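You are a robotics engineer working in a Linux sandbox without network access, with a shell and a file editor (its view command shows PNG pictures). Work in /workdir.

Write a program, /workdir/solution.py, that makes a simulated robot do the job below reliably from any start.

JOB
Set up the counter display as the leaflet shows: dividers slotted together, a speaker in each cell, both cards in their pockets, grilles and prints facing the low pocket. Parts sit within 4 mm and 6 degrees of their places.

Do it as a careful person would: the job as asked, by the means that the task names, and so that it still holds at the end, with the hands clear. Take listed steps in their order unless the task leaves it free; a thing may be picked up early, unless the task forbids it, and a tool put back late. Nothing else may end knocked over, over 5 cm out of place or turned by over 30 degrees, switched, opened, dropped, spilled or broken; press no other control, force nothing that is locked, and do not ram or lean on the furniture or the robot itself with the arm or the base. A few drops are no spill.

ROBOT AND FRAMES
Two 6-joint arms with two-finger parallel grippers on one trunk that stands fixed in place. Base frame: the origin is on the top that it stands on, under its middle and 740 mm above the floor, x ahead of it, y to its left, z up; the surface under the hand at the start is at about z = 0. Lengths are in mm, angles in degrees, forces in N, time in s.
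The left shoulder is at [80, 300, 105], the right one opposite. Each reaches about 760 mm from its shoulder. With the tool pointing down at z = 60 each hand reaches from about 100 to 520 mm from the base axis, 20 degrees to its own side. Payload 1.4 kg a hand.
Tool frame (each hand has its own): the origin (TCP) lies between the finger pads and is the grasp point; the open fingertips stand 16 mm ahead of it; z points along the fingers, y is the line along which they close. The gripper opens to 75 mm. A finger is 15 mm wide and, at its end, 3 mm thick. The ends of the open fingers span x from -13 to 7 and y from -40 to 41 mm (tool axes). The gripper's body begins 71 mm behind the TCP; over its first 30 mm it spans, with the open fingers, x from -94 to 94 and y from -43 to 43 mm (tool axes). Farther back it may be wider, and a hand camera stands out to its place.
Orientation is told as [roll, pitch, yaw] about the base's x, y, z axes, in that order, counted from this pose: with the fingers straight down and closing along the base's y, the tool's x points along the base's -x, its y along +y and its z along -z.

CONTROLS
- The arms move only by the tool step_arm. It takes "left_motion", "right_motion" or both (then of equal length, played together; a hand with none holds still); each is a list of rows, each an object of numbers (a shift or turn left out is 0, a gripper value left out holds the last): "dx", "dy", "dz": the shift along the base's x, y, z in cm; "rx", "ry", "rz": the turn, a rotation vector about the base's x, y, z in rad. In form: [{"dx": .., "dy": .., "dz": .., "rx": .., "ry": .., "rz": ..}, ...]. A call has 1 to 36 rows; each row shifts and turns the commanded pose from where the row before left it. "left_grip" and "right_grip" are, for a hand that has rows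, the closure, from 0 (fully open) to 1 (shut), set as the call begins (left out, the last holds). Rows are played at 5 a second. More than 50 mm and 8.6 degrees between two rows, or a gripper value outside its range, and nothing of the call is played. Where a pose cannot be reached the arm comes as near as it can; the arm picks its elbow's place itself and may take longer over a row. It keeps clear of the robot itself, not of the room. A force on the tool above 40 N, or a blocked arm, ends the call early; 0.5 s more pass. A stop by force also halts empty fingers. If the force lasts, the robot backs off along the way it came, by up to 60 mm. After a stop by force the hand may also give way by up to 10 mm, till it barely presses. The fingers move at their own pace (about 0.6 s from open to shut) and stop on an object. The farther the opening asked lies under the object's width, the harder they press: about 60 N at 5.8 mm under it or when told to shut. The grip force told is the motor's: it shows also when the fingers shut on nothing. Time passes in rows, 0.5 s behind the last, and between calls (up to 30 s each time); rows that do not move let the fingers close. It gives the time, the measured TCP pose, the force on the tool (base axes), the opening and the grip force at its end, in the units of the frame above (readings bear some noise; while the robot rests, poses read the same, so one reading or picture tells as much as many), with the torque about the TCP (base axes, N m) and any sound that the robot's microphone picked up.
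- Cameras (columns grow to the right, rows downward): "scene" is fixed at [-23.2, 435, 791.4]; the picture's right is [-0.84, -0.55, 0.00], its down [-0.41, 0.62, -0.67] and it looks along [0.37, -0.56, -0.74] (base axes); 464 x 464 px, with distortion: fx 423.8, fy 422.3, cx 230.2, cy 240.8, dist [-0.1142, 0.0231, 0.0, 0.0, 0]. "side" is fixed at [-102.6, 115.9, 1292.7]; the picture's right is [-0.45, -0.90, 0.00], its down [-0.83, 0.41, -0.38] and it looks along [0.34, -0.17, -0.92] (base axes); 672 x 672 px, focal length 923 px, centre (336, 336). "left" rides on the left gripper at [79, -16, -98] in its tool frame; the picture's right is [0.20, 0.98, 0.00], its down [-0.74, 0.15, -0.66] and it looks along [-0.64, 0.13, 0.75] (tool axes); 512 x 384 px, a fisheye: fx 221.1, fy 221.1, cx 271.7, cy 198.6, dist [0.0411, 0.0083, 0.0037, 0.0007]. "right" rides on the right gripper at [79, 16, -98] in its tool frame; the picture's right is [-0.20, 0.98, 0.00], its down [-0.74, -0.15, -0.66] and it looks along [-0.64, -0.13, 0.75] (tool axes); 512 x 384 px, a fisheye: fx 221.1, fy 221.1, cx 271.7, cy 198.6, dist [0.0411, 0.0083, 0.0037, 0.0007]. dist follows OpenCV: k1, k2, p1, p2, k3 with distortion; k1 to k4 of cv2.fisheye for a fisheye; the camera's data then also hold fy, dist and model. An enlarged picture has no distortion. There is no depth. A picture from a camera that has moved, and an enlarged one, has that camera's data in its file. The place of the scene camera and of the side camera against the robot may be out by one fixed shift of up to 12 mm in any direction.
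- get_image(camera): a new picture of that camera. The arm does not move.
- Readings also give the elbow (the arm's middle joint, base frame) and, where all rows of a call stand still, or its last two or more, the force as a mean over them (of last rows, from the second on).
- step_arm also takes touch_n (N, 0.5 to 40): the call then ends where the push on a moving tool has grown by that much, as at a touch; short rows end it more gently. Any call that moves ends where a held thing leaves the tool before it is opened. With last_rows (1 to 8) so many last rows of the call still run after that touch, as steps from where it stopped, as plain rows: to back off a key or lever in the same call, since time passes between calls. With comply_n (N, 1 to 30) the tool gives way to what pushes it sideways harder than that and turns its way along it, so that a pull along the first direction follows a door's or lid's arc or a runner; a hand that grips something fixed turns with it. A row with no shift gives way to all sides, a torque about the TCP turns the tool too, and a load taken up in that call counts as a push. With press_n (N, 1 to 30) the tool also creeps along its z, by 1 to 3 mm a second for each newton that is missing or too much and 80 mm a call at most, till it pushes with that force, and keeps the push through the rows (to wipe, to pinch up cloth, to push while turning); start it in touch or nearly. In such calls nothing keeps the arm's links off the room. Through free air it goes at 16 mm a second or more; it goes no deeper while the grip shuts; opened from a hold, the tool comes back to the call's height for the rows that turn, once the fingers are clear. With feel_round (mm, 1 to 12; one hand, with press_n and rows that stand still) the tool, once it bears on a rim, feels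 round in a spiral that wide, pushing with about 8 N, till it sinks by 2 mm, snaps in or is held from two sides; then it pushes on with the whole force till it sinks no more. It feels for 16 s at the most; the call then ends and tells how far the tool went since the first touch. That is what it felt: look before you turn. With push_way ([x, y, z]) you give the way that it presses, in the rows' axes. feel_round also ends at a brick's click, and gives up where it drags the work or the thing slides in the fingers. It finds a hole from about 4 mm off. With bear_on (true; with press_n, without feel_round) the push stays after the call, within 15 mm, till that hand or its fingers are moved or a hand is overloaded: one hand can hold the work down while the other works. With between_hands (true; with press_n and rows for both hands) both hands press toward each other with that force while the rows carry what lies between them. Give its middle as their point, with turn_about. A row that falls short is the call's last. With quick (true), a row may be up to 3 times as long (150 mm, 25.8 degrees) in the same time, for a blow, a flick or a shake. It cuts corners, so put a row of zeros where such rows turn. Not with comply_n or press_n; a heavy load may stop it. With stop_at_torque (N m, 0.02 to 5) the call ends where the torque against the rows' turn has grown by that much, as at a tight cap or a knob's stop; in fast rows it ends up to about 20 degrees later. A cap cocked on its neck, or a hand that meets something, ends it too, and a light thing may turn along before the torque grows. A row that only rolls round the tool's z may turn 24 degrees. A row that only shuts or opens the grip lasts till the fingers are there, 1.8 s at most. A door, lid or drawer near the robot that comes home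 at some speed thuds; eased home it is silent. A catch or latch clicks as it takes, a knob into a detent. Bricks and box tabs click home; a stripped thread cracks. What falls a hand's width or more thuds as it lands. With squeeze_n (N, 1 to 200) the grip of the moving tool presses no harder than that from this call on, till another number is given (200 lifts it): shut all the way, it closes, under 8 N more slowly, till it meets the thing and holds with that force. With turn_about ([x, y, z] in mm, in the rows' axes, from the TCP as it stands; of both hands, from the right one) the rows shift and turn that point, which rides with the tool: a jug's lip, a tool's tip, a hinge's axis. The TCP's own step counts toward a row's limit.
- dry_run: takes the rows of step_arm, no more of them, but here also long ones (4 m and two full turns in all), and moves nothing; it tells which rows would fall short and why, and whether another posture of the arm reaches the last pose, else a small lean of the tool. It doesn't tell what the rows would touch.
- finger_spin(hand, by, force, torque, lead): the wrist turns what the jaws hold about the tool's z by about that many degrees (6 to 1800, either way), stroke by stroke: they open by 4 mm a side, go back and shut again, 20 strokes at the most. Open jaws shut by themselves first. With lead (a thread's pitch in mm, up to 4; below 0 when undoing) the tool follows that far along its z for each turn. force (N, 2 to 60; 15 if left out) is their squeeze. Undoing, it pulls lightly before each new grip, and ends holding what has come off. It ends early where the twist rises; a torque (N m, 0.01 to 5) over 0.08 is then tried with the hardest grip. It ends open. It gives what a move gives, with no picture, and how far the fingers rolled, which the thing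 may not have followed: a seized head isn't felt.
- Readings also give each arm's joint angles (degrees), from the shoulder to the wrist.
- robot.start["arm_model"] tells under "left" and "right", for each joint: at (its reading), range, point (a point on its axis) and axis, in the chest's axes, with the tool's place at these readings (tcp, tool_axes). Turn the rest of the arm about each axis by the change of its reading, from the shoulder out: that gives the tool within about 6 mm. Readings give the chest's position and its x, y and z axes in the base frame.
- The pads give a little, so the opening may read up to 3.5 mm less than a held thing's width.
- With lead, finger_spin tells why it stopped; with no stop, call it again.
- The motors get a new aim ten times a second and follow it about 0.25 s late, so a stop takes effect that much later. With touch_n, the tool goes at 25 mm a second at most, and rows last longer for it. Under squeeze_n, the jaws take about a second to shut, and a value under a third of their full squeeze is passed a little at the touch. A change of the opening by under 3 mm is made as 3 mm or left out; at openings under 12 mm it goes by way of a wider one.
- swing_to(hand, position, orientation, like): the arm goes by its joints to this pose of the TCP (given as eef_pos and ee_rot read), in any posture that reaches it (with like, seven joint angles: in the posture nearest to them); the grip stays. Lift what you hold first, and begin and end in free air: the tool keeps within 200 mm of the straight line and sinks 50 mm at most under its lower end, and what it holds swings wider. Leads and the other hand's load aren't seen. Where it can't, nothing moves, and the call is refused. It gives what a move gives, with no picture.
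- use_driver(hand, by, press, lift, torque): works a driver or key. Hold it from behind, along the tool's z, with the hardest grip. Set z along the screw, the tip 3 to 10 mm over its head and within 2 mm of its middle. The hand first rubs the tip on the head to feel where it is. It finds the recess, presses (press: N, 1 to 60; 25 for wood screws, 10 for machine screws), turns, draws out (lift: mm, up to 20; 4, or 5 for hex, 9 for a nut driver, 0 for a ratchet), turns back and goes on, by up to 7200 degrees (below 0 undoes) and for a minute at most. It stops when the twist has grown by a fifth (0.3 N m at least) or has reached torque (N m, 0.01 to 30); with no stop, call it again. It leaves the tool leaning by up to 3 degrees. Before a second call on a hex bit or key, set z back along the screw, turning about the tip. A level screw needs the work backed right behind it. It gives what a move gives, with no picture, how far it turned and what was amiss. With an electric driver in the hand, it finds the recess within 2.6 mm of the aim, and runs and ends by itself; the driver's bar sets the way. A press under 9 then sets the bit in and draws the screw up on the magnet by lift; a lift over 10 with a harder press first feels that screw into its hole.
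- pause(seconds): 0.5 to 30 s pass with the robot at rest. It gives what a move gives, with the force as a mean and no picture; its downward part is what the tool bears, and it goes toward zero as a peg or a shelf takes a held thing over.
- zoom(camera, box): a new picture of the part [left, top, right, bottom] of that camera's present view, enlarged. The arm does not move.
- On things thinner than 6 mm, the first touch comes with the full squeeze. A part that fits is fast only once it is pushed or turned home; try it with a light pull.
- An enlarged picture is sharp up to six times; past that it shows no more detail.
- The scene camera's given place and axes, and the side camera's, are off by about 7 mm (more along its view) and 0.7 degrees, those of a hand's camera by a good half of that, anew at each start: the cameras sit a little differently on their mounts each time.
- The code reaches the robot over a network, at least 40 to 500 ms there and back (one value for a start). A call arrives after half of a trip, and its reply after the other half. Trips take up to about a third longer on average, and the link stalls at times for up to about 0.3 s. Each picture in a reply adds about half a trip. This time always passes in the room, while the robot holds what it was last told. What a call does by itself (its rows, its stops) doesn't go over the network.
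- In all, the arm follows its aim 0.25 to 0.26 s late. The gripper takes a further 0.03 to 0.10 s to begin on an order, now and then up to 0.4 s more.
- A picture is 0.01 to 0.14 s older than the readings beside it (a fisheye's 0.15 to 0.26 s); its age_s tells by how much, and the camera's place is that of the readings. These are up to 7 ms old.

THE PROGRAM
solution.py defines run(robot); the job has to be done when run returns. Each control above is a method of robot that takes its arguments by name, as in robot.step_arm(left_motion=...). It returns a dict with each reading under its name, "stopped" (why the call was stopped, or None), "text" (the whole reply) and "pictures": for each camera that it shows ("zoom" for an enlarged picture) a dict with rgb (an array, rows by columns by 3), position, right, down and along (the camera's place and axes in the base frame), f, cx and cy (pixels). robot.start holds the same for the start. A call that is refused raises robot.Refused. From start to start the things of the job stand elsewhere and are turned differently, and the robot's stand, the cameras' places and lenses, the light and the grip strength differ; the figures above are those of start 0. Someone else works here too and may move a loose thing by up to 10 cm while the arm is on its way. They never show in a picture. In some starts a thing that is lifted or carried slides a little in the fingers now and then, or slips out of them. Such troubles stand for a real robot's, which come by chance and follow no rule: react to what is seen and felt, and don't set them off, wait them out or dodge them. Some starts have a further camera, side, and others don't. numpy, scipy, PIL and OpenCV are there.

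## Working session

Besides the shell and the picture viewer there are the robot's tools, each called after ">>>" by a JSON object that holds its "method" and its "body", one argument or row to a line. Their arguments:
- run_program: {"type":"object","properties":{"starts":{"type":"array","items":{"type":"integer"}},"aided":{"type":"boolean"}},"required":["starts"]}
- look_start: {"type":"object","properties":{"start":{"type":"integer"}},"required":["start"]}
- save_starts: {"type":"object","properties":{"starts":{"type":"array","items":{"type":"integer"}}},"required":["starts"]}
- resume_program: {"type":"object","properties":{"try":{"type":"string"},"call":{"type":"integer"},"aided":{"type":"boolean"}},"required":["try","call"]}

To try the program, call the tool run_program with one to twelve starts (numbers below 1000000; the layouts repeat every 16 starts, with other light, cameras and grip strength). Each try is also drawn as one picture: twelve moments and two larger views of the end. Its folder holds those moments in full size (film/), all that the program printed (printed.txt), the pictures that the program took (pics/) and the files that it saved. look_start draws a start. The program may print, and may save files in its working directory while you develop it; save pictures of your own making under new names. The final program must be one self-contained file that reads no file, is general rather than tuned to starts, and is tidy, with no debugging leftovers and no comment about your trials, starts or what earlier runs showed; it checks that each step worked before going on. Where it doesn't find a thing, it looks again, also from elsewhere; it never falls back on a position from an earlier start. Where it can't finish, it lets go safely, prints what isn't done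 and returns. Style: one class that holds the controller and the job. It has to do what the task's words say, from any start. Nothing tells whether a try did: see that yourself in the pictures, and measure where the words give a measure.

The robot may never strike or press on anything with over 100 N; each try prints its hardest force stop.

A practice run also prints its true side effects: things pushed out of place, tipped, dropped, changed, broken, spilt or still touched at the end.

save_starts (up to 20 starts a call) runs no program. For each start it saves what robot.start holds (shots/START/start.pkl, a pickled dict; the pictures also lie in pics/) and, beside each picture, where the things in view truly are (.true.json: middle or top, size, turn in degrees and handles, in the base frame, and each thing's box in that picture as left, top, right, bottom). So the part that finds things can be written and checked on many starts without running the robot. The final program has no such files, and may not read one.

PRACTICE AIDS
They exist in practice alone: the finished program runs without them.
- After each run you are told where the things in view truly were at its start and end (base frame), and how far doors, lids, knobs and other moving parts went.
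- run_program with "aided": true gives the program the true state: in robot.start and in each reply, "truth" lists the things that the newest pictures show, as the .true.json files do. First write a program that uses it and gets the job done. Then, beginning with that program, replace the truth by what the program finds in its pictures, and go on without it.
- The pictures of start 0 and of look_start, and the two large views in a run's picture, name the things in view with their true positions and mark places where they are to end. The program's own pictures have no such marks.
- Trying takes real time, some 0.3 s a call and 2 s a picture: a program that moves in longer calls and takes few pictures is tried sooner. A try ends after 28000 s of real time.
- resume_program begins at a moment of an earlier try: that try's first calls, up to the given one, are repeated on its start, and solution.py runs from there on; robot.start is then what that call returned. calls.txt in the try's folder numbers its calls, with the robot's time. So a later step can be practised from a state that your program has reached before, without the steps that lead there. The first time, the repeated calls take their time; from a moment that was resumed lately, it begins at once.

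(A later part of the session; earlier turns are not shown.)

```bash
cd /workdir; cat src/f_motion.py src/g_plan.py; cat dev/wrap.py dev/make.py
```

```text
    # ------------------------------------------------------------ moving

    def rows_to(self, arm, poses):
        """Rows that take the commanded pose through these poses, rounded as the robot rounds them."""
        rows = []
        for T in poses:
            move = T[:3, 3] - arm.command[:3, 3]
            spin = Rotation.from_matrix(T[:3, :3] @ arm.command[:3, :3].T).as_rotvec()
            count = 1 + int(max(norm(move) / 47, norm(spin) / .145))
            row = np.r_[np.round(move / count / 10, 2), np.round(spin / count, 4)]
            rows += [dict(zip(('dx', 'dy', 'dz', 'rx', 'ry', 'rz'), row.tolist()))] * count
            self.nudge(arm, count * np.r_[row[:3] * 10, np.degrees(row[3:])])
        return rows

    @staticmethod
    def nudge(arm, step):
        """Shifts the commanded pose, and turns it about the TCP, along the base's axes."""
        position = arm.command[:3, 3]
        arm.command = shift(*position) @ twist(step) @ shift(*-position) @ arm.command

    def play(self, hand, rows, **options):
        for first in range(0, len(rows), 36):
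            reply = self.robot.step_arm(**{hand + '_motion': rows[first:first + 36]}, **options)
            for side, arm in self.arms.items():
                self.note_joints(side, ik(side, read_pose(reply, side)))
                arm.opening = reply[side + '_grip_width']
            if reply['stopped'] or 'out of reach' in reply['text']:
                self.arms[hand].command = read_pose(reply, hand)
                raise RuntimeError(f'the {hand} arm was stopped: {reply["stopped"] or "out of reach"}')

    def follow(self, hand, path, speed=175, trim=3, **options):
        """Moves through true joint angles, and gives by how much the tool missed.

        Each joint is led by its friction. What is left goes into the next move, up to `trim`; a move that pushes has none.
        """
        arm, here = self.arms[hand], self.joints(hand)
        arm.watching = None
        if not np.isfinite(path).all():
            raise RuntimeError(f'the {hand} arm cannot reach its aim')
        error, slack, aims = here - arm.read - arm.slack, arm.slack, []
        for q in path:
            A, B = fk(hand, here), fk(hand, q)
            length = max(norm(B[:3, 3] - A[:3, 3]), 5 * angle_between(A, B), 5 * np.abs(q - here).max())
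            way = np.clip((q - here) / .15, -1, 1)
            slack = slack - way * BACKLASH - np.abs(way) * slack
            aims += list(np.linspace(here, q, 2 + int(length * 5 / speed))[1:] - error - slack + way * FRICTION)
            here = q
        self.play(hand, self.rows_to(arm, fk(hand, np.array(aims + aims[-1:]))), **options)
        if np.abs(way[0]) == 1:
            arm.slack = slack
        wanted, reached = fk(hand, here - error - slack), fk(hand, arm.read)
        miss = np.r_[reached[:3, 3] - wanted[:3, 3], untwist(reached @ inv(wanted))[3:]]
        self.nudge(arm, np.clip(miss - np.clip(miss / 2, -3, 3), -trim, trim))
        return miss

    def glide(self, hand, *poses, **options):
        """Moves the tool along straight lines."""
        path, here = [], self.pose(hand)
        for T in poses:
            path += list(ik(hand, between(here, T, 1 + int(norm(T[:3, 3] - here[:3, 3]) / 25))))
            here = T
        return self.follow(hand, np.array(path), **options)

    def grip(self, hand, opening):
        """Opens the fingers so far, or shuts them at 0. After a stop by force the hand gives way, and they go on."""
        for _ in range(3):
            with contextlib.suppress(RuntimeError):
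                return self.play(hand, [{'dz': 0.}] * 3, **{hand + '_grip': float(np.clip(1 - opening / 75, 0, 1))})

    def farthest(self):
        """How far out the tool goes of its own choice: tall things may stand behind the rack."""
        return self.pose('rack')[0, 3] + 35 if self.known('rack') else 300

    def route(self, hand, goal, opening):
        """Joint angles that lead to the goal, well clear of all things and of whatever else is low on the table."""
        arm, start, rng = self.arms[hand], self.joints(hand), self.rng
        bodies, load = self.bodies([arm.load], [OTHER[hand]]), None
        if arm.load:
            balls = self.nodes[arm.load].kind.balls
            load = np.c_[apply(self.pose(arm.load, hand), balls[:, :3]), balls[:, 3]]
        ends = np.array([start, goal])
        tips, least = fk(hand, ends)[:, :3, 3], np.minimum(*room(hand, ends, opening, bodies, load, 55)) - 2

        def clear(q):
            need = np.minimum((least + .2 * cdist(fk(hand, q)[:, :3, 3], tips)).min(1), 25)
            return np.minimum(*room(hand, q, opening, bodies, load, 55)) >= need

        def steps_between(a, b):
            return np.linspace(a, b, 2 + int(np.abs(b - a) @ (9, 9, 7, 5, 4, 3) / 15))

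        if clear(steps_between(start, goal)).all():
            return ends[1:]
        for scatter in (10, 25, 40):
            share = np.clip(rng.uniform(-.3, 1.3, (200, 1)), 0, 1)
            nodes = start + share * (goal - start) + rng.normal(0, scatter, (200, 6)) * rng.uniform(.2, 1, (200, 1))
            inside = (self.margin(hand, nodes) > 3) & (fk(hand, nodes)[:, 0, 3] < max(*tips[:, 0], self.farthest()))
            nodes = np.vstack([ends, nodes[inside & clear(nodes)]])
            lengths, checked = cdist(nodes * (3, 3, 2, 1.5, 1, 1), nodes * (3, 3, 2, 1.5, 1, 1)) + 20, set()
            for _ in range(300):
                total, onward = dijkstra(lengths, False, 1, True)
                if np.isinf(total[0]):
                    break
                path = [0]
                while path[-1] != 1:
                    path.append(onward[path[-1]])
                for a, b in zip(path, path[1:]):
                    if (a, b) not in checked and not clear(steps_between(nodes[a], nodes[b])).all():
                        lengths[a, b] = lengths[b, a] = np.inf
                        break
                    checked.add((a, b))
                else:
                    return nodes[path[1:]]
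        raise RuntimeError(f'the {hand} arm finds no free way')

    def rise(self, hand):
        """Takes a hand, and what it holds, out from among other things, as far as it can reach."""
        arm, T = self.arms[hand], self.pose(hand)
        if arm.load:
            lowest = apply(self.pose(arm.load), self.nodes[arm.load].kind.balls[:, :3])[:, 2].min()
            goal = shift(z=max((78 if arm.load in SPEAKERS else 58) - lowest, 0)) @ T
        else:
            bodies = self.bodies(hands=[])
            goal = standoff(T) if T[2, 3] < 90 or room(hand, self.joints(hand)[None], arm.opening, bodies)[0] < 14 else T
        way = between(T, goal, 8)
        way = way[np.logical_and.accumulate(self.margin(hand, ik(hand, way)) > -1)]
        if len(way) and norm(way[-1, :3, 3] - T[:3, 3]) > 8:
            self.glide(hand, way[-1], speed=80)

    def travel(self, hand, T, opening=None):
        """Takes the tool to a pose by a free way. Empty fingers take the opening on the way."""
        arm, goal = self.arms[hand], ik(hand, T)
        if self.margin(hand, goal) < 0:
            raise RuntimeError(f'the {hand} arm cannot reach its aim')
        options = {} if opening is None or arm.load else {hand + '_grip': 1 - opening / 75}
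        self.follow(hand, self.route(hand, goal, max(arm.opening, opening or 0)), trim=20, **options)

    def park(self, hand):
        T = looking(hand, -20, 220, 240, 25)
        if norm(self.pose(hand)[:3, 3] - T[:3, 3]) > 40:
            self.travel(hand, T)

    # ------------------------------------------------------------ planning

    def margin(self, hand, q):
        """Degrees left to the nearest joint stop, both truly and as the robot reads its joints."""
        return np.minimum(joint_room(q), joint_room(q - self.x[self.arms[hand].zero]))

    def reach_costs(self, hand, T):
        return barrier(self.margin(hand, ik(hand, T)) - 1.5, 7)

    def grasp_costs(self, hand, name, T, grasps, openings, lift, snug):
        """What it costs to hold a part at T with each grasp, with the ways in and out; `lift` is the part's way.

        Where it is `snug`, the fingers need next to no room.
        """
        held = T @ grasps
        poses = np.array([held, standoff(held), lift @ held])
        camera_height = (held @ self.pose(hand + ' camera', hand))[:, 2, 3]
        costs = self.reach_costs(hand, poses).max(0) + (1 + held[:, 2, 2]) * 2 + np.maximum(110 - camera_height, 0) / 12
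        bodies = self.bodies([name], [])
        for opening in np.unique(openings):
            i = np.flatnonzero(np.isfinite(costs) & (openings == opening))
            if len(i):
                q = ik(hand, poses[:, i])
                q = np.concatenate([q[:1] + share * (q[1:] - q[:1]) for share in (.15, .5, 1)] + [q[:1]])
                fingers, rest = (d.reshape(len(q), -1).min(0) for d in room(hand, q.reshape(-1, 6), opening, bodies))
                costs[i] += (barrier(fingers + 2, 3) if snug else barrier(fingers, 4)) + barrier(rest + 4, 10)
        return costs

    def pick_costs(self, hand, name):
        kind = self.nodes[name].kind
        costs = self.grasp_costs(hand, name, self.pose(name), kind.grasps, np.minimum(kind.widths + 17, 75), self.lift(name), False)
        return costs + self.nodes[name].snags[hand]

    def snag(self, name, hand, k, cost):
        """Makes a grasp that went wrong, and those like it, dearer."""
        node = self.nodes[name]
        node.snags[hand] += cost * (angle_between(node.kind.grasps, node.kind.grasps[k]) < 15)

    def lift(self, name):
        """The move that takes a part clear of what it stands in or among."""
        return shift(z=55 if self.nodes[name].parent == 'rack' else 75)

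    def at_place(self, place, height=0, aside=0, along=0):
        return self.pose('tray') @ shift(along, aside) @ place.release @ shift(z=height)

    def place_costs(self, hand, name, place, grasps, widths):
        T = self.at_place(place)
        return self.grasp_costs(hand, name, T, grasps, widths, self.at_place(place, place.entry, place.aside) @ inv(T), True)

    def awkward(self, place):
        """Whether the arms can barely get at a place; then it has to be filled before its neighbours."""
        kind = KINDS[place.kind]
        return min(self.place_costs(hand, None, place, kind.grasps, kind.widths).min() for hand in SIDE) > 2

    def table_stops(self, name):
        """Poses at which a part may be set down: on the table, with room all round. A lying speaker may stay lying."""
        spots = np.array([(x, y, 30) for x in range(170, 420, 40) for y in range(-200, 340, 45)], float)
        spots = spots[spots[:, 1] > self.pose('rack')[1, 3] + 100]
        free = np.all([distance_to(model, apply(inv(T), spots)) > self.model(name).hi[0] + 42 for model, T in self.bodies([name], [])], 0)
        rests = resting(self.model(name), ON_ANY_SIDE[:None if name in SPEAKERS and self.pose(name)[2, 2] < .7 else 1])
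        return (shift(*spots[free, :2].T)[:, None, None] @ turn('z', np.arange(0, 360, 30))[:, None] @ rests).reshape(-1, 4, 4)

    def plan(self, name, places, most_stops):
        """The next move on the cheapest way of a part into one of the places, or None.

        That is a grasp to pick it with or, once it is held, a place or a stop to take it to.
        """
        kind, holder = self.nodes[name].kind, self.nodes[name].parent
        numbers = [*range(len(kind.grasps)), *([self.arms[holder].grasp] if holder in SIDE else [])]
        grasps, widths, levers = kind.grasps[numbers], kind.widths[numbers], kind.costs[numbers]
        if holder in SIDE:
            grasps[-1] = self.pose(holder, name)
            first = {hand: np.where((np.arange(len(grasps)) == len(grasps) - 1) & (hand == holder), 0, np.inf) for hand in SIDE}
        else:
            first = {hand: self.pick_costs(hand, name) for hand in SIDE}
        ends = [(place, A) for place in places if name.startswith(place.kind) for A in kind.alike]
        last = {hand: levers + self.nodes[name].snags[hand][numbers]
                + [self.place_costs(hand, name, place, A @ grasps, widths) for place, A in ends] for hand in SIDE}
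        onwards, best, stops = [{hand: last[hand].min(0) for hand in SIDE}], Rec(cost=np.inf), None
        for count in range(most_stops + 1):
            if count:
                stops = stops or self.stop_table(name, grasps, levers)
                onwards.append({hand: self.through_stops(stops, hand, onwards[-1]) for hand in SIDE})
            options = sorted((cost, hand, k) for hand in SIDE for k, cost in enumerate(first[hand] + onwards[-1][hand]) if cost < best.cost)
            for cost, hand, k in options[:8]:
                stop = self.choose_stop(stops, name, hand, k, onwards[:-1]) if count else None
                if stop or not count:
                    place, flip = ends[last[hand][:, k].argmin()]
                    best = Rec(cost=cost, name=name, hand=hand, grasp=k, place=place, flip=flip, stop=stop)
                    break
            if best.cost < 10 + 8 * count:
                break
        return best if np.isfinite(best.cost) else None

    def stop_table(self, name, grasps, levers):
        """The stops for a part, the cost of each grasp at each stop, and that of each change from one grasp to another."""
        on_table = name in SPEAKERS
        poses = self.table_stops(name) if on_table else air_stops(self.model(name), self.farthest() + 110)
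        held = poses[:, None] @ grasps
        usable = held[..., 2, 2] < (-.45 if on_table else 2)
        held = held[usable]
        costs = {hand: np.full((len(poses), len(grasps)), np.inf, np.float32) for hand in SIDE}
        for hand in SIDE:
            ways = [held, standoff(held)] + [shift(z=75) @ held] * on_table
            costs[hand][usable] = np.max([self.reach_costs(hand, way) for way in ways], 0) + (1 + held[..., 2, 2]) * (2 if on_table else .3)
        changes = {}
        for giver, taker in itertools.product(SIDE, SIDE):
            if on_table or giver != taker:
                apart = 0 if on_table else 2 * barrier(hands_apart(giver, grasps, grasps) - 4, 25)
                changes[giver, taker] = np.float32(5 + apart + np.minimum(levers, 9) / 10 + np.zeros((len(grasps), 1)))
                changes[giver, taker][:, len(self.nodes[name].kind.grasps):] = np.inf
        return Rec(poses=poses, grasps=grasps, costs=costs, changes=changes)

    @staticmethod
    def through_stops(stops, hand, onward):
        """The cost from each grasp of a hand on, by way of one more stop."""
        best = np.full(len(onward[hand]), np.inf)
        for (giver, taker), change in stops.changes.items():
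            if giver == hand:
                for mine, theirs in zip(stops.costs[giver], stops.costs[taker] + onward[taker]):
                    i, j = np.flatnonzero(np.isfinite(mine)), np.flatnonzero(np.isfinite(theirs))
                    if len(i) and len(j):
                        best[i] = np.minimum(best[i], mine[i] + (change[i][:, j] + theirs[j]).min(1))
        return best

    def choose_stop(self, stops, name, giver, given, onwards):
        """The cheapest stop, for a part in the giver's grasp number `given`, at which both arms have room.

        `onwards` holds the costs from each grasp on: with no further stop, with one, and so on.
        """
        grasps, onward, options = stops.grasps, onwards[-1], []
        for (hand, taker), change in stops.changes.items():
            if hand == giver:
                total = stops.costs[giver][:, [given]] + change[given] + stops.costs[taker] + onward[taker]
                options += [(total[s, k], taker, s, k) for s, row in enumerate(np.argsort(total)[:, :5]) for k in row if total[s, k] < np.inf]
        bodies = self.bodies([name], [])
        for _, taker, s, k in sorted(options)[:600]:
            T = stops.poses[s]
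            if np.isinf(onward[taker][k]):
                continue
            if name in SPEAKERS:
                fits = all(self.grasp_costs(hand, name, T, grasps[[j]], np.array([75]), shift(z=75), False) < 12
                           for hand, j in ((giver, given), (taker, k)))
            else:
                fits = self.room_to_pass({giver: T @ grasps[given], taker: T @ grasps[k]}, bodies + [(self.model(name), T)])
            if fits and (len(onwards) == 1 or self.choose_stop(stops, name, taker, k, onwards[:-1])):
                return Rec(pose=T, taker=taker, grasp=k)
            if fits:
                onward[taker][k] = np.inf
        return None

    def room_to_pass(self, tools, bodies):
        """Whether each hand can come and go beside the other, both truly and as the robot reads its joints."""
        for hand, T in tools.items():
            other = OTHER[hand]
            way, still = ik(hand, np.array([T, T @ shift(z=-20), standoff(T)])), ik(other, tools[other])
            if np.min(room(hand, way, 20, bodies[:-1], floor=55)) < 20 or room(hand, way, 20, bodies[-1:])[1].min() < -7:
                return False
            for share in (0, 1):
                q = still - share * self.x[self.arms[other].zero]
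                arm = [(fingers_shape(3), fk(other, q)), *arm_bodies(other, q)]
                if np.min(room(hand, way - share * self.x[self.arms[hand].zero], 20, arm)) < 3:
                    return False
        return True



# ---- development wrapper
import pickle, copy, time, traceback
RESUME = None
ONLY = None
SAB = None
np.set_printoptions(precision=2, suppress=True, linewidth=170)
class Spy:
    def __init__(s, robot): s.r, s.start, s.n, s.calls, s.last, s.truth = robot, robot.start, 0, [], robot.start, {}
    def __getattr__(s, k):
        f = getattr(s.r, k)
        if isinstance(f, type): return f
        def call(**a):
            s.n += 1; r = f(**a)
            if 'clock' in r: s.last = r
            s.calls.append((s.n, k, a, {x: y for x, y in r.items() if x != 'pictures'}, {c: {x: y for x, y in p.items() if x != 'rgb'} for c, p in r.get('pictures', {}).items()}))
            return r
        return call
def snapshot(j):
    return copy.deepcopy(dict(x=j.x, P=np.float64(j.P), arms=j.arms, steps=j.steps, nodes={k: {a: b for a, b in vars(n).items() if a != 'kind'} for k, n in j.nodes.items()}))
def restore(j, s):
    s = copy.deepcopy(s); j.x, j.P, j.arms = s['x'], np.float64(s['P']), s['arms']
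    for a, b in zip(itertools.chain(*j.steps), itertools.chain(*s['steps'])): a.part = b.part
    for a in j.arms.values(): a.watching = [a.watching] if isinstance(a.watching, str) else a.watching
    for k, n in s['nodes'].items():
        if not n['snags']: del n['snags']
        vars(j.nodes[k]).update(n)
def short(n): return ''.join(w[:3] for w in n.replace(' speaker', '').replace(' divider', '').replace(' card', '').split())
LOG = []
def note(*a): LOG.append(' '.join(str(x) for x in a))
_fit = fit
FITS = []
def fit(*a, **k):
    f = _fit(*a, **k); FITS.append(f); return f
class Dev(DisplayJob):
    looks, stages, line = [], {}, []
    def advance(s, *a):
        s.stages[s.robot.n] = snapshot(s); note('#%d STAGE' % s.robot.n); return super().advance(*a)
    def recover(s, *a):
        s.stages[s.robot.n] = snapshot(s); note('#%d RECOVER' % s.robot.n); return super().recover(*a)
    def look(s, camera, names, *a, **k):
        snap = snapshot(s); s.line = []; t = time.process_time()
        try: return super().look(camera, names, *a, **k)
        finally:
            s.looks.append((s.robot.n, camera, list(names), snap)); note('#%d look' % s.robot.n, camera, ' '.join(s.line), '%.1fs' % (time.process_time() - t))
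    def track(s, view, name, *a, **k):
        FITS.clear(); s.sur = 0; r = super().track(view, name, *a, **k)
        if r is not None: s.line.append('%s%s:%s/%d%s' % ('' if r else '!', short(name), ','.join('%.0f.%.0f' % (100 * f.share, 9.99 * f.paint - .5) for f in FITS if f), FITS[0].count, '(%.0f)' % s.sur if s.sur > 12 else ''))
        return r
    def surprise(s, *a):
        r = super().surprise(*a); s.sur = max(getattr(s, 'sur', 0), r); return r
    def hunt(s, view, name, *a, **k):
        FITS.clear(); r = super().hunt(view, name, *a, **k)
        if r or any(f and f.share > .55 for f in FITS): s.line.append('%s%s:%s' % ('+' if r else '?', short(name), ','.join('%.0f.%.0f' % (100 * f.share, 9.99 * f.paint - .5) for f in FITS if f)))
        return r
    def follow(s, hand, path, *a, **k):
        m = super().follow(hand, path, *a, **k)
        note('#%d' % s.robot.n, hand[0], 'to', s.pose(hand)[:3, 3].round(0), 'miss', m[:3].round(1), '%.1f' % norm(m[3:]), 'F', np.round(s.robot.last[hand + '_wrist_force']), '' if k.get('trim', 3) else 'contact'); return m
    def report(s, a):
        note('   feet', *(('x %.1f' % a[:, 0].mean(), 'y %.1f %.1f' % (a[:2, 1].mean(), a[2:, 1].mean()), 'z %.1f..%.1f' % (a[:, 2].min(), a[:, 2].max())) if a.ndim > 1 else ('final', a)))
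    def grip(s, hand, opening, *a, **k):
        super().grip(hand, opening, *a, **k); note('#%d' % s.robot.n, hand[0], 'grip', round(opening, 1), '->', s.arms[hand].opening, s.robot.last[hand + '_grasp_force'])
    dropped = []
    def pick(s, move):
        super().pick(move)
        if SAB and SAB > 0 and move.name in SPEAKERS and move.name not in s.dropped and len(s.dropped) < SAB:
            s.dropped.append(move.name); h = move.hand; T = s.pose(h)
            ways = [shift(z=dz) @ shift(*T[:3, 3]) @ turn('z', az) @ turn('y', -65) @ turn('z', -az) @ shift(*-T[:3, 3]) @ T for az in np.random.default_rng(len(s.dropped)).permutation(np.arange(0, 360, 45)) for dz in (0, 25)]
            for G in ways:
                q = ik(h, G)
                if s.margin(h, q) > 5 and min(map(np.min, room(h, q[None], 60, s.bodies([move.name], [OTHER[h]]), floor=40))) > 15:
                    s.travel(h, G); s.play(h, [{'dz': 0.}] * 4, **{h + '_grip': 0.}); raise RuntimeError('SABOTAGE')
    done = set()
    def insert(s, move):
        n = sum(bool(p.part) for p in s.steps[2] + s.steps[3])
        if SAB and SAB < 0 and move.name in SPEAKERS and n not in s.done:
            s.done.add(n); rng = np.random.default_rng(int(abs(s.pose('tray')[0, 3] * 100)))
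            if n == 3:
                node = s.nodes['tray']; node.base = shift(*rng.uniform(-50, 50, 2)) @ node.base @ turn('z', 12); note('PRINT FAKE SHIFT')
            if n in (1, 4):
                h = move.hand; s.park(OTHER[h]); s.travel(h, s.tool_for(move, move.place.entry, *rng.uniform(-25, 25, 2)))
                s.play(h, [{'dz': 0.}] * 4, **{h + '_grip': 0.}); raise RuntimeError('SABOTAGE')
        super().insert(move)
    def watch(s, hand, names):
        super().watch(hand, names); note('   watch', hand, s.arms[hand].watching)
    def plan(s, name, *a, **k):
        t = time.process_time(); m = super().plan(name, *a, **k)
        note('plan', name, m and ('%.1f' % m.cost, m.hand, int(m.grasp), 'stop' if m.stop else 'direct'), '%.1fs' % (time.process_time() - t)); return m
_print = print
def print(*a): note('PRINT', *a); _print(*a)
def run(robot):
    spy = Spy(robot); t = time.time()
    if RESUME:
        old = pickle.load(open(RESUME[0], 'rb')); spy.start = old['start']; spy.n = RESUME[1]
    j = Dev(spy)
    try:
        if RESUME: restore(j, old['stages'][RESUME[1]])
        else: j.prepare()
        for k, step in enumerate(j.steps):
            if ONLY and k not in ONLY: step.clear()
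        j.build()
        j.finish()
    except Exception: note(traceback.format_exc()); _print(traceback.format_exc()[-600:])
    finally:
        start = {k: v for k, v in spy.start.items() if k != 'pictures'}; start['pictures'] = {c: dict(p, rgb=np.zeros(p['rgb'].shape[:2] + (0,))) for c, p in spy.start['pictures'].items()}
        note('end: calls', spy.n, 'clock', spy.last['clock'], 'real %.0f' % (time.time() - t), 'zero', *(j.x[a.zero] for a in j.arms.values()))
        pickle.dump(dict(start=start, calls=spy.calls, looks=j.looks, stages=j.stages, end=snapshot(j)), open('log.pkl', 'wb')); open('log.txt', 'w').write('\n'.join(LOG) + '\n')
import glob,sys,os
s=''.join(open(f).read() for f in sorted(glob.glob('/workdir/src/*.py')))
if sys.argv[1:]: s+=open('/workdir/dev/%s.py'%sys.argv[1]).read()
if sys.argv[2:]: s=s.replace('RESUME = None','RESUME = (%r, %s)'%(glob.glob('/workdir/runs/%s*'%sys.argv[2])[0]+'/log.pkl',sys.argv[3]))
if os.environ.get('ONLY'): s=s.replace('ONLY = None','ONLY = '+os.environ['ONLY'])
if os.environ.get('SAB'): s=s.replace('SAB = None','SAB = '+os.environ['SAB'])
compile(s,'solution.py','exec');open('/workdir/solution.py','w').write(s)
```

```bash
cd /workdir; cat src/a_geom.py src/c_vision.py
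```

```text
"""Sets up the counter display: dividers, speakers and cards go into the tray as the leaflet shows.

The arms' readings are degrees off, and the slots leave half a millimetre a side. So every move is
steered by the cameras: solid models are fitted to the edges in their pictures, and one Kalman
filter keeps the arms' errors and the places of all things. A planner picks grasps that serve both
ends of a move and, where there is none, adds a stop on the table or a pass from hand to hand.

Lengths are in mm and angles in degrees. A pose is a 4 x 4 matrix; most helpers also take stacks.
"""
import contextlib
import functools
import itertools
from operator import itemgetter
from types import SimpleNamespace as Rec

import cv2
import numpy as np
from scipy.ndimage import gaussian_filter1d
from scipy.sparse.csgraph import dijkstra
from scipy.spatial import ConvexHull
from scipy.spatial.distance import cdist
from scipy.spatial.transform import Rotation

norm = np.linalg.norm


# ---------------------------------------------------------------- poses

EYE = np.eye(4)


def shift(x=0., y=0., z=0.):
    T = np.tile(EYE, np.broadcast(x, y, z).shape + (1, 1))
    T[..., 0, 3], T[..., 1, 3], T[..., 2, 3] = x, y, z
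    return T


def turn(axis, angle):
    i, j = {'x': (1, 2), 'y': (2, 0), 'z': (0, 1)}[axis]
    T = np.tile(EYE, np.shape(angle) + (1, 1))
    T[..., i, i] = T[..., j, j] = np.cos(np.radians(angle))
    T[..., j, i] = np.sin(np.radians(angle))
    T[..., i, j] = -T[..., j, i]
    return T


def frame(x, y, z, origin):
    T = shift(*origin)
    T[:3, :3] = Rotation.from_matrix(np.column_stack([x, y, z])).as_matrix()
    return T


inv = np.linalg.inv


def apply(T, points):
    points = np.asarray(points, float)
    if points.ndim == 1:
        return T[..., :3, :3] @ points + T[..., :3, 3]
    return points @ np.swapaxes(T[..., :3, :3], -1, -2) + T[..., None, :3, 3]


def twist(v):
    """The pose of a shift v[:3] and a rotation vector v[3:]."""
    v = np.array(v, float)
    T = shift(v[..., 0], v[..., 1], v[..., 2])
    T[..., :3, :3] = Rotation.from_rotvec(v[..., 3:], degrees=True).as_matrix()
    return T


def untwist(T):
    return np.concatenate([T[..., :3, 3], Rotation.from_matrix(T[..., :3, :3]).as_rotvec(degrees=True)], -1)


def adjoint(T):
    """Takes a small twist from a frame to the one that it stands in."""
    A = np.zeros((6, 6))
    A[:3, :3] = A[3:, 3:] = T[:3, :3]
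    A[:3, 3:] = np.radians(np.cross(T[:3, 3], T[:3, :3].T).T)
    return A


def between(A, B, count):
    """Poses on the straight way from A to B, without A."""
    return A @ twist(np.linspace(0, untwist(inv(A) @ B), count + 1)[1:])


def angle_between(A, B):
    return np.degrees(np.arccos(np.clip(((A[..., :3, :3] * B[..., :3, :3]).sum((-1, -2)) - 1) / 2, -1, 1)))


# ---------------------------------------------------------------- the arms

SIDE = {'right': 1, 'left': -1}
OTHER = {'left': 'right', 'right': 'left'}
DOWN = np.diag([-1., 1., -1., 1.])
JOINT_MIN = np.array([-148, -88, 2, -88, 15, -118.])
JOINT_MAX = np.array([173, 118, 175, 88, 165, 118.])


def links(hand, q):
    """The frames of the six links and of the tool."""
    s, q = SIDE[hand], np.moveaxis(q, -1, 0)
    steps = (shift(60, -300 * s, 105) @ turn('z', s * q[0]), shift(20) @ turn('y', q[1]),
             shift(z=264) @ turn('y', q[2] - 90), shift(245, 0, 60) @ turn('y', q[3] - 90),
             shift(z=-74) @ turn('x', s * (90 - q[4])), turn('z', -s * q[5]), shift(-44, 0, -166.25) @ DOWN)
    return list(itertools.accumulate(steps, np.matmul))


def fk(hand, q):
    return links(hand, q)[-1]


def ik(hand, T):
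    """The joint angles for a tool pose; not numbers where it is too far."""
    s = SIDE[hand]
    x, y, z = np.moveaxis(apply(T, (-44, 0, -166.25)) - (60, -300 * s, 105), -1, 0)
    swing = np.degrees(np.arctan2(y, x))
    M = turn('z', -swing) @ T @ DOWN
    pitch, roll = np.arctan2(M[..., 0, 2], M[..., 2, 2]), -np.arcsin(np.clip(M[..., 1, 2], -1, 1))
    spin = np.arctan2(M[..., 1, 0], M[..., 1, 1])
    r, z = np.hypot(x, y) - 20 + 74 * np.sin(pitch), z + 74 * np.cos(pitch)
    d, upper, fore = np.hypot(r, z), 264., np.hypot(245, 60)
    with np.errstate(invalid='ignore'):
        shoulder = np.arctan2(r, z) - np.arccos((upper ** 2 + d ** 2 - fore ** 2) / (2 * upper * d))
        elbow = np.pi - np.arccos((upper ** 2 + fore ** 2 - d ** 2) / (2 * upper * fore)) + np.arctan2(60, 245)
    angles = (s * np.radians(swing), shoulder, elbow, pitch - shoulder - elbow + np.pi, np.pi / 2 - s * roll, -s * spin)
    return np.degrees(np.stack(angles, -1))


def joint_room(q):
    """Degrees left to the nearest joint stop, or to the stretched elbow."""
    room = np.minimum(np.minimum(q - JOINT_MIN, JOINT_MAX - q).min(-1), (q[..., 2] - 22) / 2)
    return np.nan_to_num(room, nan=-99)


def read_pose(reply, hand):
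    T = shift(*reply[hand + '_eef_pos'])
    T[:3, :3] = Rotation.from_euler('xyz', reply[hand + '_ee_rot'], degrees=True).as_matrix()
    return T @ DOWN


def looking(hand, bearing, reach, height, tilt, spin=0):
    """A tool pose about the arm's own base; bearing counts towards the other arm, tilt outwards."""
    s = SIDE[hand]
    return shift(60, -300 * s) @ turn('z', s * bearing) @ shift(reach, 0, height) @ turn('y', -tilt) @ turn('z', s * spin) @ DOWN


# ---------------------------------------------------------------- pictures

BACKDROP = (75, 105, 85)
FIT_FLOOR = np.diag([.08, .08, .08, .04, .04, .04]) ** 2


def camera_pose(picture):
    return frame(picture['right'], picture['down'], picture['along'], picture['position'])


def project(view, points):
    """Pixels of points in the camera's frame."""
    return points[..., :2] / np.maximum(points[..., 2], norm(points, axis=-1) / 5)[..., None] * view.f + view.centre


def rays_of(view, pixels):
    rays = np.c_[(pixels - view.centre) / view.f, np.ones(len(pixels))]
    return rays / norm(rays, axis=1)[:, None]


def in_view(view, points, pixels):
    return ((points[..., 2] > .42 * norm(points, axis=-1)) & (pixels > 3).all(-1)
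            & (pixels < np.array(view.image.shape[1::-1]) - 4).all(-1))


def sample(image, pixels):
    return cv2.remap(image, np.float32(pixels), None, cv2.INTER_LINEAR, borderMode=cv2.BORDER_REPLICATE)


def likeness(seen, paint):
    """From 0 to 1: how well seen colours go with a paint, in any shade and under a mild colour cast."""
    a, b = np.log(seen + 12.), np.log(np.asarray(paint) + 12.)
    light = a.mean(-1) - b.mean(-1)
    a, b = a - a.mean(-1, keepdims=True), b - b.mean(-1, keepdims=True)
    depth = norm(b, axis=-1)
    along = (a * b).sum(-1) / (depth + 1e-6) - depth
    across = np.maximum(((a - b) ** 2).sum(-1) - along ** 2, 0)
    return np.exp(-.5 * ((light / .55) ** 2 + (along / (.13 + .3 * depth)) ** 2 + across / (.12 + .06 * depth) ** 2))


def paint_judge(view, model, others):
    """A function that tells, from 0 to 1, how well the picture shows the model's paints at poses in the camera's frame."""
    pixels = np.stack(np.meshgrid(*(np.arange(0, n, 4) for n in view.image.shape[1::-1])), -1)
    depth = cast(others, rays_of(view, pixels.reshape(-1, 2)), view.up)[0].reshape(pixels.shape[:2])
    depth = cv2.erode(np.float32(np.minimum(depth, 1e4)), np.ones((3, 3)))
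    maps = {paint: np.float32(likeness(view.image, .8 * np.array(paint))) for paint in model.spots}

    def judge(poses, blur):
        total = weight = seen = facing = 0
        for paint, (spots, normals) in model.spots.items():
            points = apply(poses, spots)
            reach, pixels = norm(points, axis=-1), project(view, points)
            front = np.maximum(-((normals @ poses[:, :3, :3].swapaxes(1, 2)) * points).sum(-1) / reach, 0)
            shown = front * in_view(view, points, pixels) * (sample(depth, pixels / 4) > reach - 15)
            match = (shown * sample(cv2.GaussianBlur(maps[paint], (0, 0), blur), pixels)).sum(1) / (shown.sum(1) + 1e-6)
            w = np.minimum(shown.sum(1), len(spots) / 10)
            total, weight, seen, facing = total + w * np.log(match + .03), weight + w, seen + shown.sum(1), facing + front.sum(1)
        return np.exp(total / (weight + 1e-6)) * np.clip(2.5 * seen / (facing + 1e-6) - .6, 0, 1)

    return judge, maps[next(iter(maps))] * (depth > 5000).repeat(4, 0).repeat(4, 1)[:len(view.image), :view.image.shape[1]]


def search(view, camera, model, rests, others, allowed):
    """The likeliest world poses of a model, as (score, pose), that lies in one of its rests at any place and turn."""
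    rng, count = np.random.default_rng(0), 5000
    judge, marks = paint_judge(view, model, others)
    rows, columns = np.nonzero(marks > .35)
    if len(rows) < 30:
        return []
    spots = next(iter(model.spots.values()))[0]
    i = rng.integers(len(rows), size=4 * count)
    rays = rays_of(view, np.c_[columns[i], rows[i]]) @ camera[:3, :3].T
    poses = turn('z', rng.uniform(0, 360, len(i))) @ rests[rng.integers(len(rests), size=len(i))]
    spot = np.einsum('nij,nj->ni', poses[:, :3, :3], spots[rng.integers(len(spots), size=len(i))]) + poses[:, :3, 3]
    poses[:, :3, 3] += camera[:3, 3] + rays * ((spot[:, 2] - camera[2, 3]) / np.minimum(rays[:, 2], -.01))[:, None] - spot
    poses = poses[(rays[:, 2] < -.1) & allowed(poses)][:count]
    if not len(poses):
        return []
    back, size = inv(camera), norm(model.points, axis=1).max()
    for keep, mm, blur in ((80, 9, 2.5), (50, 6, 1.5), (30, 3, 1.), (20, 1.5, .7)):
        poses = poses[np.argsort(-judge(back @ poses, blur))[:keep]]
        steps = rng.normal(0, mm, (3, len(poses), 20)) * (np.arange(20) > 0)
        trials = turn('z', np.degrees(steps[2] / size)) @ poses[:, None]
        trials[..., :3, 3] = poses[:, None, :3, 3] + np.stack([steps[0], steps[1], 0 * steps[0]], -1)
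        scores = judge(back @ trials.reshape(-1, 4, 4), blur).reshape(-1, 20)
        poses, scores = trials[np.arange(len(poses)), scores.argmax(1)], scores.max(1)
    found = []
    for k in np.argsort(-scores):
        if all(norm(T[:3, 3] - poses[k, :3, 3]) > 25 or angle_between(T, poses[k]) > 25 for _, T in found):
            found.append((scores[k], poses[k]))
    return found


def outline(view, model, T, others):
    """The model's edge points that the view should show, with the paints two pixels to either side."""
    points = apply(T, model.points)
    front1, front2 = (((n @ T[:3, :3].T) * points).sum(1) < 0 for n in (model.n1, model.n2))
    sharp = (model.n1 * model.n2).sum(1) < .75
    i = np.flatnonzero(((front1 != front2) | (front1 & sharp)) & in_view(view, points, project(view, points)))
    reach, pixels = norm(points[i], axis=1), project(view, points[i])
    tangent = project(view, points[i] + model.along[i] @ T[:3, :3].T) - pixels
    length, scale = norm(tangent, axis=1), view.f / points[i, 2]
    normal = tangent[:, ::-1] * (1, -1) / (length[:, None] + 1e-9)
    steps = np.array([0 * scale, .12 * scale, -.12 * scale, 2 + 0 * scale, -2 + 0 * scale])[..., None]
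    near, paints = cast([(model, T)] + others, rays_of(view, (pixels + steps * normal).reshape(-1, 2)), view.up)
    near, paints = near.reshape(5, -1), paints.reshape(5, -1, 3)
    filled = np.where(np.isnan(paints), BACKDROP, paints)
    step = norm(filled[1] - filled[2], axis=1)
    alone = step + 10 > 1.5 * np.maximum(norm(filled[1] - filled[3], axis=1), norm(filled[2] - filled[4], axis=1))
    strong = np.isinf(near[1:3]).any(0) | (step > 18 + .25 * norm(filled[1:3], axis=2).min(0))
    strong &= ~(np.isnan(paints[..., 0]) & np.isfinite(near))[1:].any(0)
    beside = near[1:3].min(0) - reach
    keep = (length > .12 * scale) & (near[0] > reach - .3) & (beside > -3) & (beside < 5) & alone & (strong | ~model.seam[i])
    in_corner = (front1 != front2)[i] & (near[1:3].max(0) < reach + 3)
    return Rec(points=model.points[i[keep]], pixels=pixels[keep], normal=normal[keep], strong=(strong & ~in_corner)[keep],
               paints=paints[3:, keep], scale=scale[keep])


def tinted(colours, paint):
    """Whether colours have the hue of a bright paint, in any shade."""
    a, b = (np.log(np.add(c, 12.)) - np.log(np.add(c, 12.)).mean(-1, keepdims=True) for c in (colours, paint))
    return a @ b > np.maximum(.4 * b @ b, .88 * norm(a, axis=-1) * norm(b))


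def blemish(view, model, T, others, size=48):
    """The share of a brightly painted model's picture that has its paint where it shouldn't, or lacks it."""
    pixels = project(view, apply(T, model.points))
    pixels = np.stack(np.meshgrid(*np.linspace(pixels.min(0), pixels.max(0), size).T), -1).reshape(-1, 2)
    rays, paint = rays_of(view, pixels), model.solids[0].paint
    near, colours = cast([(model, T)], rays, view.up)
    shown = (near < cast(others, rays, view.up)[0]) & in_view(view, rays, pixels)
    wrong = shown & (tinted(colours, paint) != tinted(sample(view.image, pixels[None])[0], paint))
    return cv2.erode(np.uint8(wrong).reshape(size, size), np.ones((2, 2))).sum() / max(shown.sum(), 1)


def agreement(view, model, T, others):
    """Up to 1: how well the picture shows the model's paints where it should."""
    if model.solids[0].paint in PAINTS.values():
        return 1 - 4 * blemish(view, model, T, others)
    shares, around = [], cv2.blur(view.image, (11, 11))
    for spots, _ in model.spots.values():
        points = apply(T, spots)
        reach, pixels = norm(points, axis=1), project(view, points)
        near, paint = cast([(model, T)] + others, points / reach[:, None], view.up)
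        shown = (near > reach - .5) & in_view(view, points, pixels) & np.isfinite(paint[:, 0])
        seen, bleed = (sample(image, pixels[None])[0] for image in (view.image, around))
        shares.append((np.sum(likeness(seen, .8 * paint + .2 * bleed)[shown] > .12) + 3) / (shown.sum() + 3))
    return min(shares)


def slopes(view, edge, T):
    """How far each edge point moves along its normal, in pixels, for a twist of the model."""
    points = apply(T, edge.points)
    pixels = project(view, points)
    G = np.stack([((project(view, points + .01 * e) - pixels) * edge.normal).sum(1) * 100 for e in T[:3, :3].T], 1)
    return np.hstack([G, np.radians(np.cross(edge.points, G))])


def candidates(view, edge, reach, count=5):
    """For each edge point the best steps in the picture along its normal: their offsets and their merits."""
    step = .5 if reach < 12 else 1.
    s = np.arange(-int(reach) - 4, int(reach) + 4.1, step)
    line = edge.pixels[:, None] + edge.normal[:, None] * s[:, None]
    tangent = edge.normal[:, None, ::-1] * (1, -1)
    profile = sum(sample(view.image, line + tangent * k) for k in (-2, -.7, .7, 2)) / 4
    rise = norm(gaussian_filter1d(profile, .8 / step, axis=1, order=1), axis=2) / step
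    middle = rise[:, 1:-1]
    rows, k = np.nonzero((middle >= rise[:, :-2]) & (middle > rise[:, 2:]) & (middle > 1.5) & (np.abs(s[1:-1]) <= reach))
    k += 1
    gap = int(2 / step)
    seen = profile[rows, k + gap], profile[rows, k - gap]
    merit = rise[rows, k] / (rise[rows, k] + 2 + .04 * profile[rows, k].mean(1))
    for colour, across, paint, other in zip(seen, seen[::-1], edge.paints[:, rows], edge.paints[::-1, rows]):
        match = np.max([likeness(colour, shade * paint * (1 - bleed) + bleed * across) * odds
                        for shade, odds in ((1, 1), (.3, .5)) for bleed in (0, .2)], 0)
        merit *= .03 + np.where(np.isnan(match), 1 - .7 * likeness(colour, other), match)
    low, top, high = (rise[rows, k + j] for j in (-1, 0, 1))
    offsets, merits = np.zeros((2,) + rise.shape)
    offsets[rows, k], merits[rows, k] = s[k] + step * .5 * (low - high) / (low - 2 * top + high), np.nan_to_num(merit)
    best = np.argsort(-merits, axis=1)[:, :count]
    return np.take_along_axis(offsets, best, 1), np.take_along_axis(merits, best, 1)


def fit(view, model, prior, spread, others, start=None):
    """The model's pose in the camera's frame, from a prior pose with the covariance `spread` of its twist.

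    It looks for edges up to some 15 mm from `start`. It gives the pose, the twist of it that the edges
    alone would add, its covariance, and the share of edges found; None if too few edges should show.
    """
    T, stiff, rng = prior if start is None else start, inv(spread), np.random.default_rng(0)
    for turn_number in range(6):
        edge = outline(view, model, T, others)
        if edge.strong.sum() < 20:
            return None
        J = slopes(view, edge, T)
        if turn_number == 0:
            cloud = inv(stiff + J.T @ J / (2 + 3 * edge.scale.mean()) ** 2 / len(J) + np.diag([0, 0, 0, 1, 1, 1]) / 8 ** 2)
        wobble = np.sqrt(np.percentile(((J @ cloud) * J).sum(1), 90))
        last = wobble < 1.2 or turn_number == 5
        offsets, merits = candidates(view, edge, np.clip(3 * wobble, 3, 70))
        merits *= np.where(edge.strong, 1, .5)[:, None]
        pull = untwist(inv(prior) @ T)
        use = np.arange(0, len(J), 1 if last else 1 + len(J) // 400)
        tries = np.zeros((1, 6)) if last else np.vstack([np.zeros(6), rng.normal(size=(23, 6)) @ np.linalg.cholesky(cloud).T])
        blurs = [1.5, 1., .8, .6, .6] if last else np.repeat(np.geomspace(max(wobble / 1.5, 1.5), max(wobble / 10, .8), 5), 3)
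        for blur in blurs:
            miss = offsets[use] - (tries @ J[use].T)[..., None]
            near = merits[use] * np.exp(-.5 * (miss / blur) ** 2)
            total = near.sum(2) + .03
            weight = min(1, 150 / len(use)) / (blur ** 2 + (.08 * edge.scale[use]) ** 2)
            info = (J[use].T * (weight * near.sum(2) / total)[:, None]) @ J[use]
            slope = (weight * (near * miss).sum(2) / total) @ J[use]
            score = np.log(total).sum(1) * min(1, 150 / len(use)) - .5 * (((tries + pull) @ stiff) * (tries + pull)).sum(1)
            steps = np.linalg.solve(info + stiff, (slope - (tries + pull) @ stiff)[..., None])[..., 0]
            tries += steps
        T = T @ twist(tries[score.argmax()])
        if last:
            found = (merits * (np.abs(miss[0]) < .8 + .15 * edge.scale[:, None])).max(1) > .06
            spread = inv(info[0] + 1e-3 * np.eye(6))
            return Rec(pose=T, offset=spread @ (slope[0] - info[0] @ steps[0]), spread=6 * spread + FIT_FLOOR,
                       share=found[edge.strong].mean(), paint=agreement(view, model, T, others), count=int(edge.strong.sum()))
        cloud = cloud * max(.05 if wobble > 4 else 0, (.9 / wobble) ** 2)
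```

```bash
cd /workdir; cat dev/lg.sh; cat dev/ed.py; bash dev/lg.sh 031_start119 150 330 170 | head -130
```

```text
#!/bin/bash
# lg.sh TAG FROM TO [width]: compact log between call numbers
f=$(ls -d /workdir/runs/$1* | head -1)/log.txt
awk -v a=${2:-0} -v b=${3:-99999} '/^#[0-9]/{n=substr($1,2)+0} n>=a&&n<=b' $f | sed -E 's/ \?[a-z0-9]+:[0-9.,-]+//g; s/\[ +/[/g; s/ +/ /g; s/\. / /g; s/\.\]/]/g; s/ [0-9.]+s$//' | cut -c1-${4:-170}
def sub(f,a,b):
    f=f if '/' in f else [p for p in __import__('glob').glob('/workdir/src/%s_*.py'%f)][0]
    s=open(f).read();assert s.count(a)==1,(f,s.count(a),a);open(f,'w').write(s.replace(a,b))
#150 r grip 0 -> 0.0 45.6
#151 r grip 70.0 -> 70.0 0.1
#152 r to [205 -92 240] miss [1.8 3.1 4.6] 0.9 F [1 -2 -2] 
#153 look right tra:80.9,80.9/780 lon:73.9,74.9,76.9/165(18) sho1:74.9,74.9,75.9/117(12) sho2:100.9/86 red1:100.9/103 red2:96.9,99.9/190 yel1:92.9,92.9/166 yel2:96.9,96.9
#154 r to [340 -149 127] miss [1.8 0.2 0.5] 0.5 F [-4 -2 -1] 
 watch right ['blue speaker 1']
#155 look right blu1:91.9,91.9/172(14)
#156 l to [245 -3 151] miss [-0.7 -0.7 -0.8] 0.6 F [0 1 2] 
 watch left ['blue speaker 1']
#157 look left blu1:81.9,81.9/113
#157 STAGE
plan blue speaker 1 ('5.1', 'right', 184, 'direct')
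plan blue speaker 2 None
#158 l to [266 374 243] miss [-1.1 -0.4 2 ] 0.5 F [1 -0 -1] 
#159 r to [334 -109 117] miss [1.1 2 -0 ] 0.3 F [1 1 1] 
#160 look right tra:93.9,93.9/383 lon:96.9,96.9/92(22) sho1:96.9,97.9/79(20) blu1:91.9,92.9/153
#161 r to [333 -111 88] miss [-1.6 -0.1 -1.4] 0.4 F [1 0 2] 
#162 look right blu1:97.9,97.9/173
#163 r to [333 -110 73] miss [-1.3 -0.6 1.9] 0.1 F [0 -0 2] 
#164 r grip 0 -> 65.5 59.9
#165 r to [335 -109 144] miss [1.2 0.5 -3 ] 0.2 F [-4 -2 -3] 
#166 look right blu1:93.9,93.9/168
#166 STAGE
plan blue speaker 1 ('3.4', 'right', 256, 'direct')
#167 r to [322 -129 136] miss [-2.2 -2.6 -3 ] 1.3 F [3 2 1] 
#168 look right tra:95.8,95.8/302 lon:98.9/116 sho1:100.9/104 sho2:86.9,87.9/94 red1:96.9,97.9/67 blu1:91.8,91.8/143
#169 r to [324 -128 85] miss [-1 -2 -3.6] 1.1 F [-1 1 1] 
#170 r to [325 -125 87] miss [-1.2 -1.4 -1.8] 0.5 F [-2 -3 -2] 
#171 look right tra:99.8/244 blu1:79.8,79.8,78.8/162
 feet x -1.3 y -2.8 -3.0 z 30.0..30.9
#172 r to [326 -123 88] miss [-0.7 -0.1 -0 ] 0.2 F [-2 -0 -3] 
#173 look right tra:99.8/218 blu1:93.8,93.8/138
 feet x -0.6 y -0.5 -0.5 z 32.5..32.9
#174 r to [326 -122 75] miss [-0.9 -0.5 0.1] 0.2 F [-1 -1 1] contact
 feet x -0.4 y 0.5 0.5 z 20.0..20.3
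#175 look right tra:100.9/239 blu1:90.8,89.8/116
 feet x 0.1 y 0.8 1.0 z 19.7..20.0
#176 r to [327 -122 56] miss [0.3 0.7 3.5] 0.3 F [-1 -1 3] contact
#177 look right tra:99.9/265 blu1:79.8,76.8,73.8/94
 feet x 0.1 y 1.4 1.5 z -0.3..0.1
#178 r grip 70.0 -> 70.5 0.0
#179 r to [316 -144 117] miss [2.9 2.3 6 ] 1.9 F [-0 2 -2] 
#180 look right tra:99.8/271 lon:93.9,98.9/113(17) sho1:98.9/81 sho2:96.9,95.9/84 red1:97.9/67 blu1:79.9,80.9,82.9/97
#181 r to [292 -98 128] miss [1.9 2.5 1.6] 1.0 F [-2 -4 -2] 
 watch right ['blue speaker 1', 'tray']
#182 look right tra:98.8/540 lon:98.9/169 sho1:99.8/75 sho2:98.9/109 red1:98.8/44 blu1:98.9/83
 feet final [0.15 0.42 -0.6 -0.77 0.25 0.03]
#182 STAGE
plan yellow speaker 1 ('4.5', 'left', 60, 'direct')
plan yellow speaker 2 ('1.6', 'right', 230, 'direct')
#183 r to [440 -18 118] miss [0.9 0.1 3.2] 0.4 F [-7 -5 -4] 
#184 look right yel1:97.9,97.9/120 yel2:97.9/217
#185 r to [449 -14 82] miss [0.2 0.9 1.3] 0.3 F [-1 0 2] 
#186 look right yel2:97.9,97.9/210
#187 r to [454 -13 57] miss [-0 0.5 -1.1] 0.1 F [-1 -1 2] 
#188 r grip 0 -> 65.5 60.2
#189 r to [454 -14 130] miss [-0.8 -1.2 -2.3] 0.5 F [0 -1 -1] 
#190 look right yel2:92.9,92.9/123
#190 STAGE
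plan yellow speaker 2 ('1.2', 'right', 256, 'direct')
#191 r to [266 -85 144] miss [-0.8 -2 -1.8] 0.7 F [3 2 0] 
#192 look right tra:99.9/418 lon:96.9,97.9/188 sho1:97.9,97.9/98 sho2:100.9/99 red1:98.9/96 yel2:92.9,92.9/113 blu1:93.9,95.9/94
#193 r to [266 -85 96] miss [-1.1 -1.7 -1.1] 0.5 F [1 -0 1] 
#194 r to [267 -82 95] miss [-0.5 -1.4 -1.5] 0.4 F [-2 -1 -3] 
#195 look right tra:98.9/404 yel2:85.9,80.9/143
 feet x 0.4 y -1.5 -1.4 z 30.7..31.0
#196 r to [268 -82 96] miss [-0.1 -0.9 -1 ] 0.2 F [-1 -2 -3] 
#197 look right tra:99.9/390 yel2:82.9,80.9/144
 feet x 0.4 y -0.4 -0.5 z 31.5..31.6
#198 r to [269 -79 84] miss [0.2 0.5 0.6] 0.2 F [0 0 1] contact
 feet x 0.0 y 1.9 1.7 z 20.6..20.7
#199 look right tra:99.9/341 yel2:80.9,81.9/137
 feet x -0.1 y 1.8 1.7 z 20.1..20.3
#200 r to [268 -80 63] miss [-0.7 0.8 2.4] 0.1 F [-0 0 2] contact
#201 look right tra:97.9/326 yel2:77.9,78.9,76.9/88
 feet x -0.4 y 0.6 0.5 z -0.9..-0.7
#202 r grip 70.0 -> 70.0 0.1
#203 r to [263 -89 118] miss [2.6 3.3 4.5] 0.9 F [0 1 -2] 
#204 look right tra:97.9/476 lon:97.9,96.9/190 sho1:96.9,96.9/75 sho2:93.9,95.9/95 red1:91.9,89.9/111(16) yel2:96.9,96.9/102 blu1:88.8,91.8/113(14)
 feet final [-0.32 0.55 -1.19 -0.45 0.17 0.29]
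#204 STAGE
plan red speaker 2 ('4.2', 'left', 62, 'direct')
plan yellow speaker 1 ('4.4', 'left', 60, 'direct')
plan blue speaker 2 None
#205 r to [267 -374 243] miss [0.1 1.2 3.2] 1.1 F [2 0 -2] 
#206 l to [399 210 116] miss [0.7 -0.7 1.2] 0.4 F [-0 1 0] 
#207 look left !red2:6.-22,8.-22/131 +red2:88.9 yel1:96.9,97.9/182(22)
PRINT Trouble: the red speaker 2 has moved.
#207 RECOVER
#207 STAGE
plan red speaker 2 ('5.8', 'left', 18, 'direct')
plan yellow speaker 1 ('6.6', 'left', 60, 'direct')
plan blue speaker 2 None
#208 l to [412 297 114] miss [-0.4 0.6 -0.6] 0.4 F [2 -0 -0] 
#209 look left red2:92.9,91.9/150(15)
#210 l to [409 294 71] miss [-1.6 0.6 -2 ] 0.7 F [-2 0 1] 
#211 look left red2:91.9,91.9/146
#212 l to [411 291 46] miss [0.9 0.4 0.5] 0.2 F [-0 1 2] 
#213 l grip 0 -> 53.5 60.1
#214 l to [411 290 117] miss [0.8 -0.4 -3.8] 0.5 F [-1 1 -3] 
#215 look left red2:87.9,86.9/133
#215 STAGE
plan red speaker 2 ('4.2', 'left', 256, 'direct')
PRINT FAKE SHIFT
#216 l to [151 -82 134] miss [-1.2 0.2 0.4] 1.0 F [2 -1 -1] 
#217 look left !tra:4.3,5.7/246 !red1:15.-14,16.-14,18.-14/89 !yel2:0.-21,0.-21,0.-22/31 red2:80.9,83.9/134
#218 r to [302 -174 137] miss [0.3 0.8 -2.1] 0.7 F [-0 -0 1] 
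 watch right ['red speaker 2', 'tray']
#219 look right !tra:13.4,24.5/207 lon:10.4,19.4,70.4/130(211) !sho1:27.7,29.6,33.6/75 !sho2:39.8,35.8,47.9/62 !red1:9.-0,17.-0,14.-1/100 !yel2:0.-8,9.-9,12.-4/86 !blu1:0
#220 look left !tra:68.7,68.7/151 red1:82.7,90.7/74(17) blu1:83.5,86.5/66 red2:85.9,84.9/118(16)
PRINT Trouble: the tray has moved.
#220 RECOVER
#221 l grip 0 -> 53.5 59.9
#221 STAGE
plan red speaker 2 ('7.7', 'left', 256, 'direct')
#222 r to [266 -372 241] miss [-0.7 2.5 1.5] 0.5 F [2 0 -2] 
#223 l to [182 -92 133] miss [1.3 0.3 -0.2] 0.7 F [-3 5 -3] 
#224 look left tra:91.9,92.9/230 red1:86.9,87.9/106 red2:83.9,84.9/134 yel2:89.9,94.9/36
#225 l to [179 -93 81] miss [0.3 -0 -2.9] 0.4 F [2 -6 -1] 
#226 l to [181 -91 81] miss [0.6 -0 -1.9] 0.4 F [2 -5 0] 
#227 look left tra:76.9,77.9/343(15) red2:76.9,77.9,77.9/124
 feet x -1.0 y 1.1 0.6 z 29.7..30.4
#228 l to [180 -92 68] miss [-0.9 0.5 -2.4] 0.2 F [1 -4 0] contact
 feet x -0.7 y 0.5 0.3 z 17.9..18.0
#229 look left tra:74.9,75.9/340 red2:74.9,74.9,75.9/80
 feet x -0.3 y 0.3 0.1 z 17.3..17.4
#230 l to [182 -94 51] miss [-0.4 -0.8 4.1] 0.7 F [2 -5 3] contact
#231 look left tra:83.9,83.9/299 red2:76.9,72.9,76.9/98
 feet x 1.4 y -1.0 -0.9 z 0.7..1.7
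#232 l grip 58.0 -> 57.5 0.1
```

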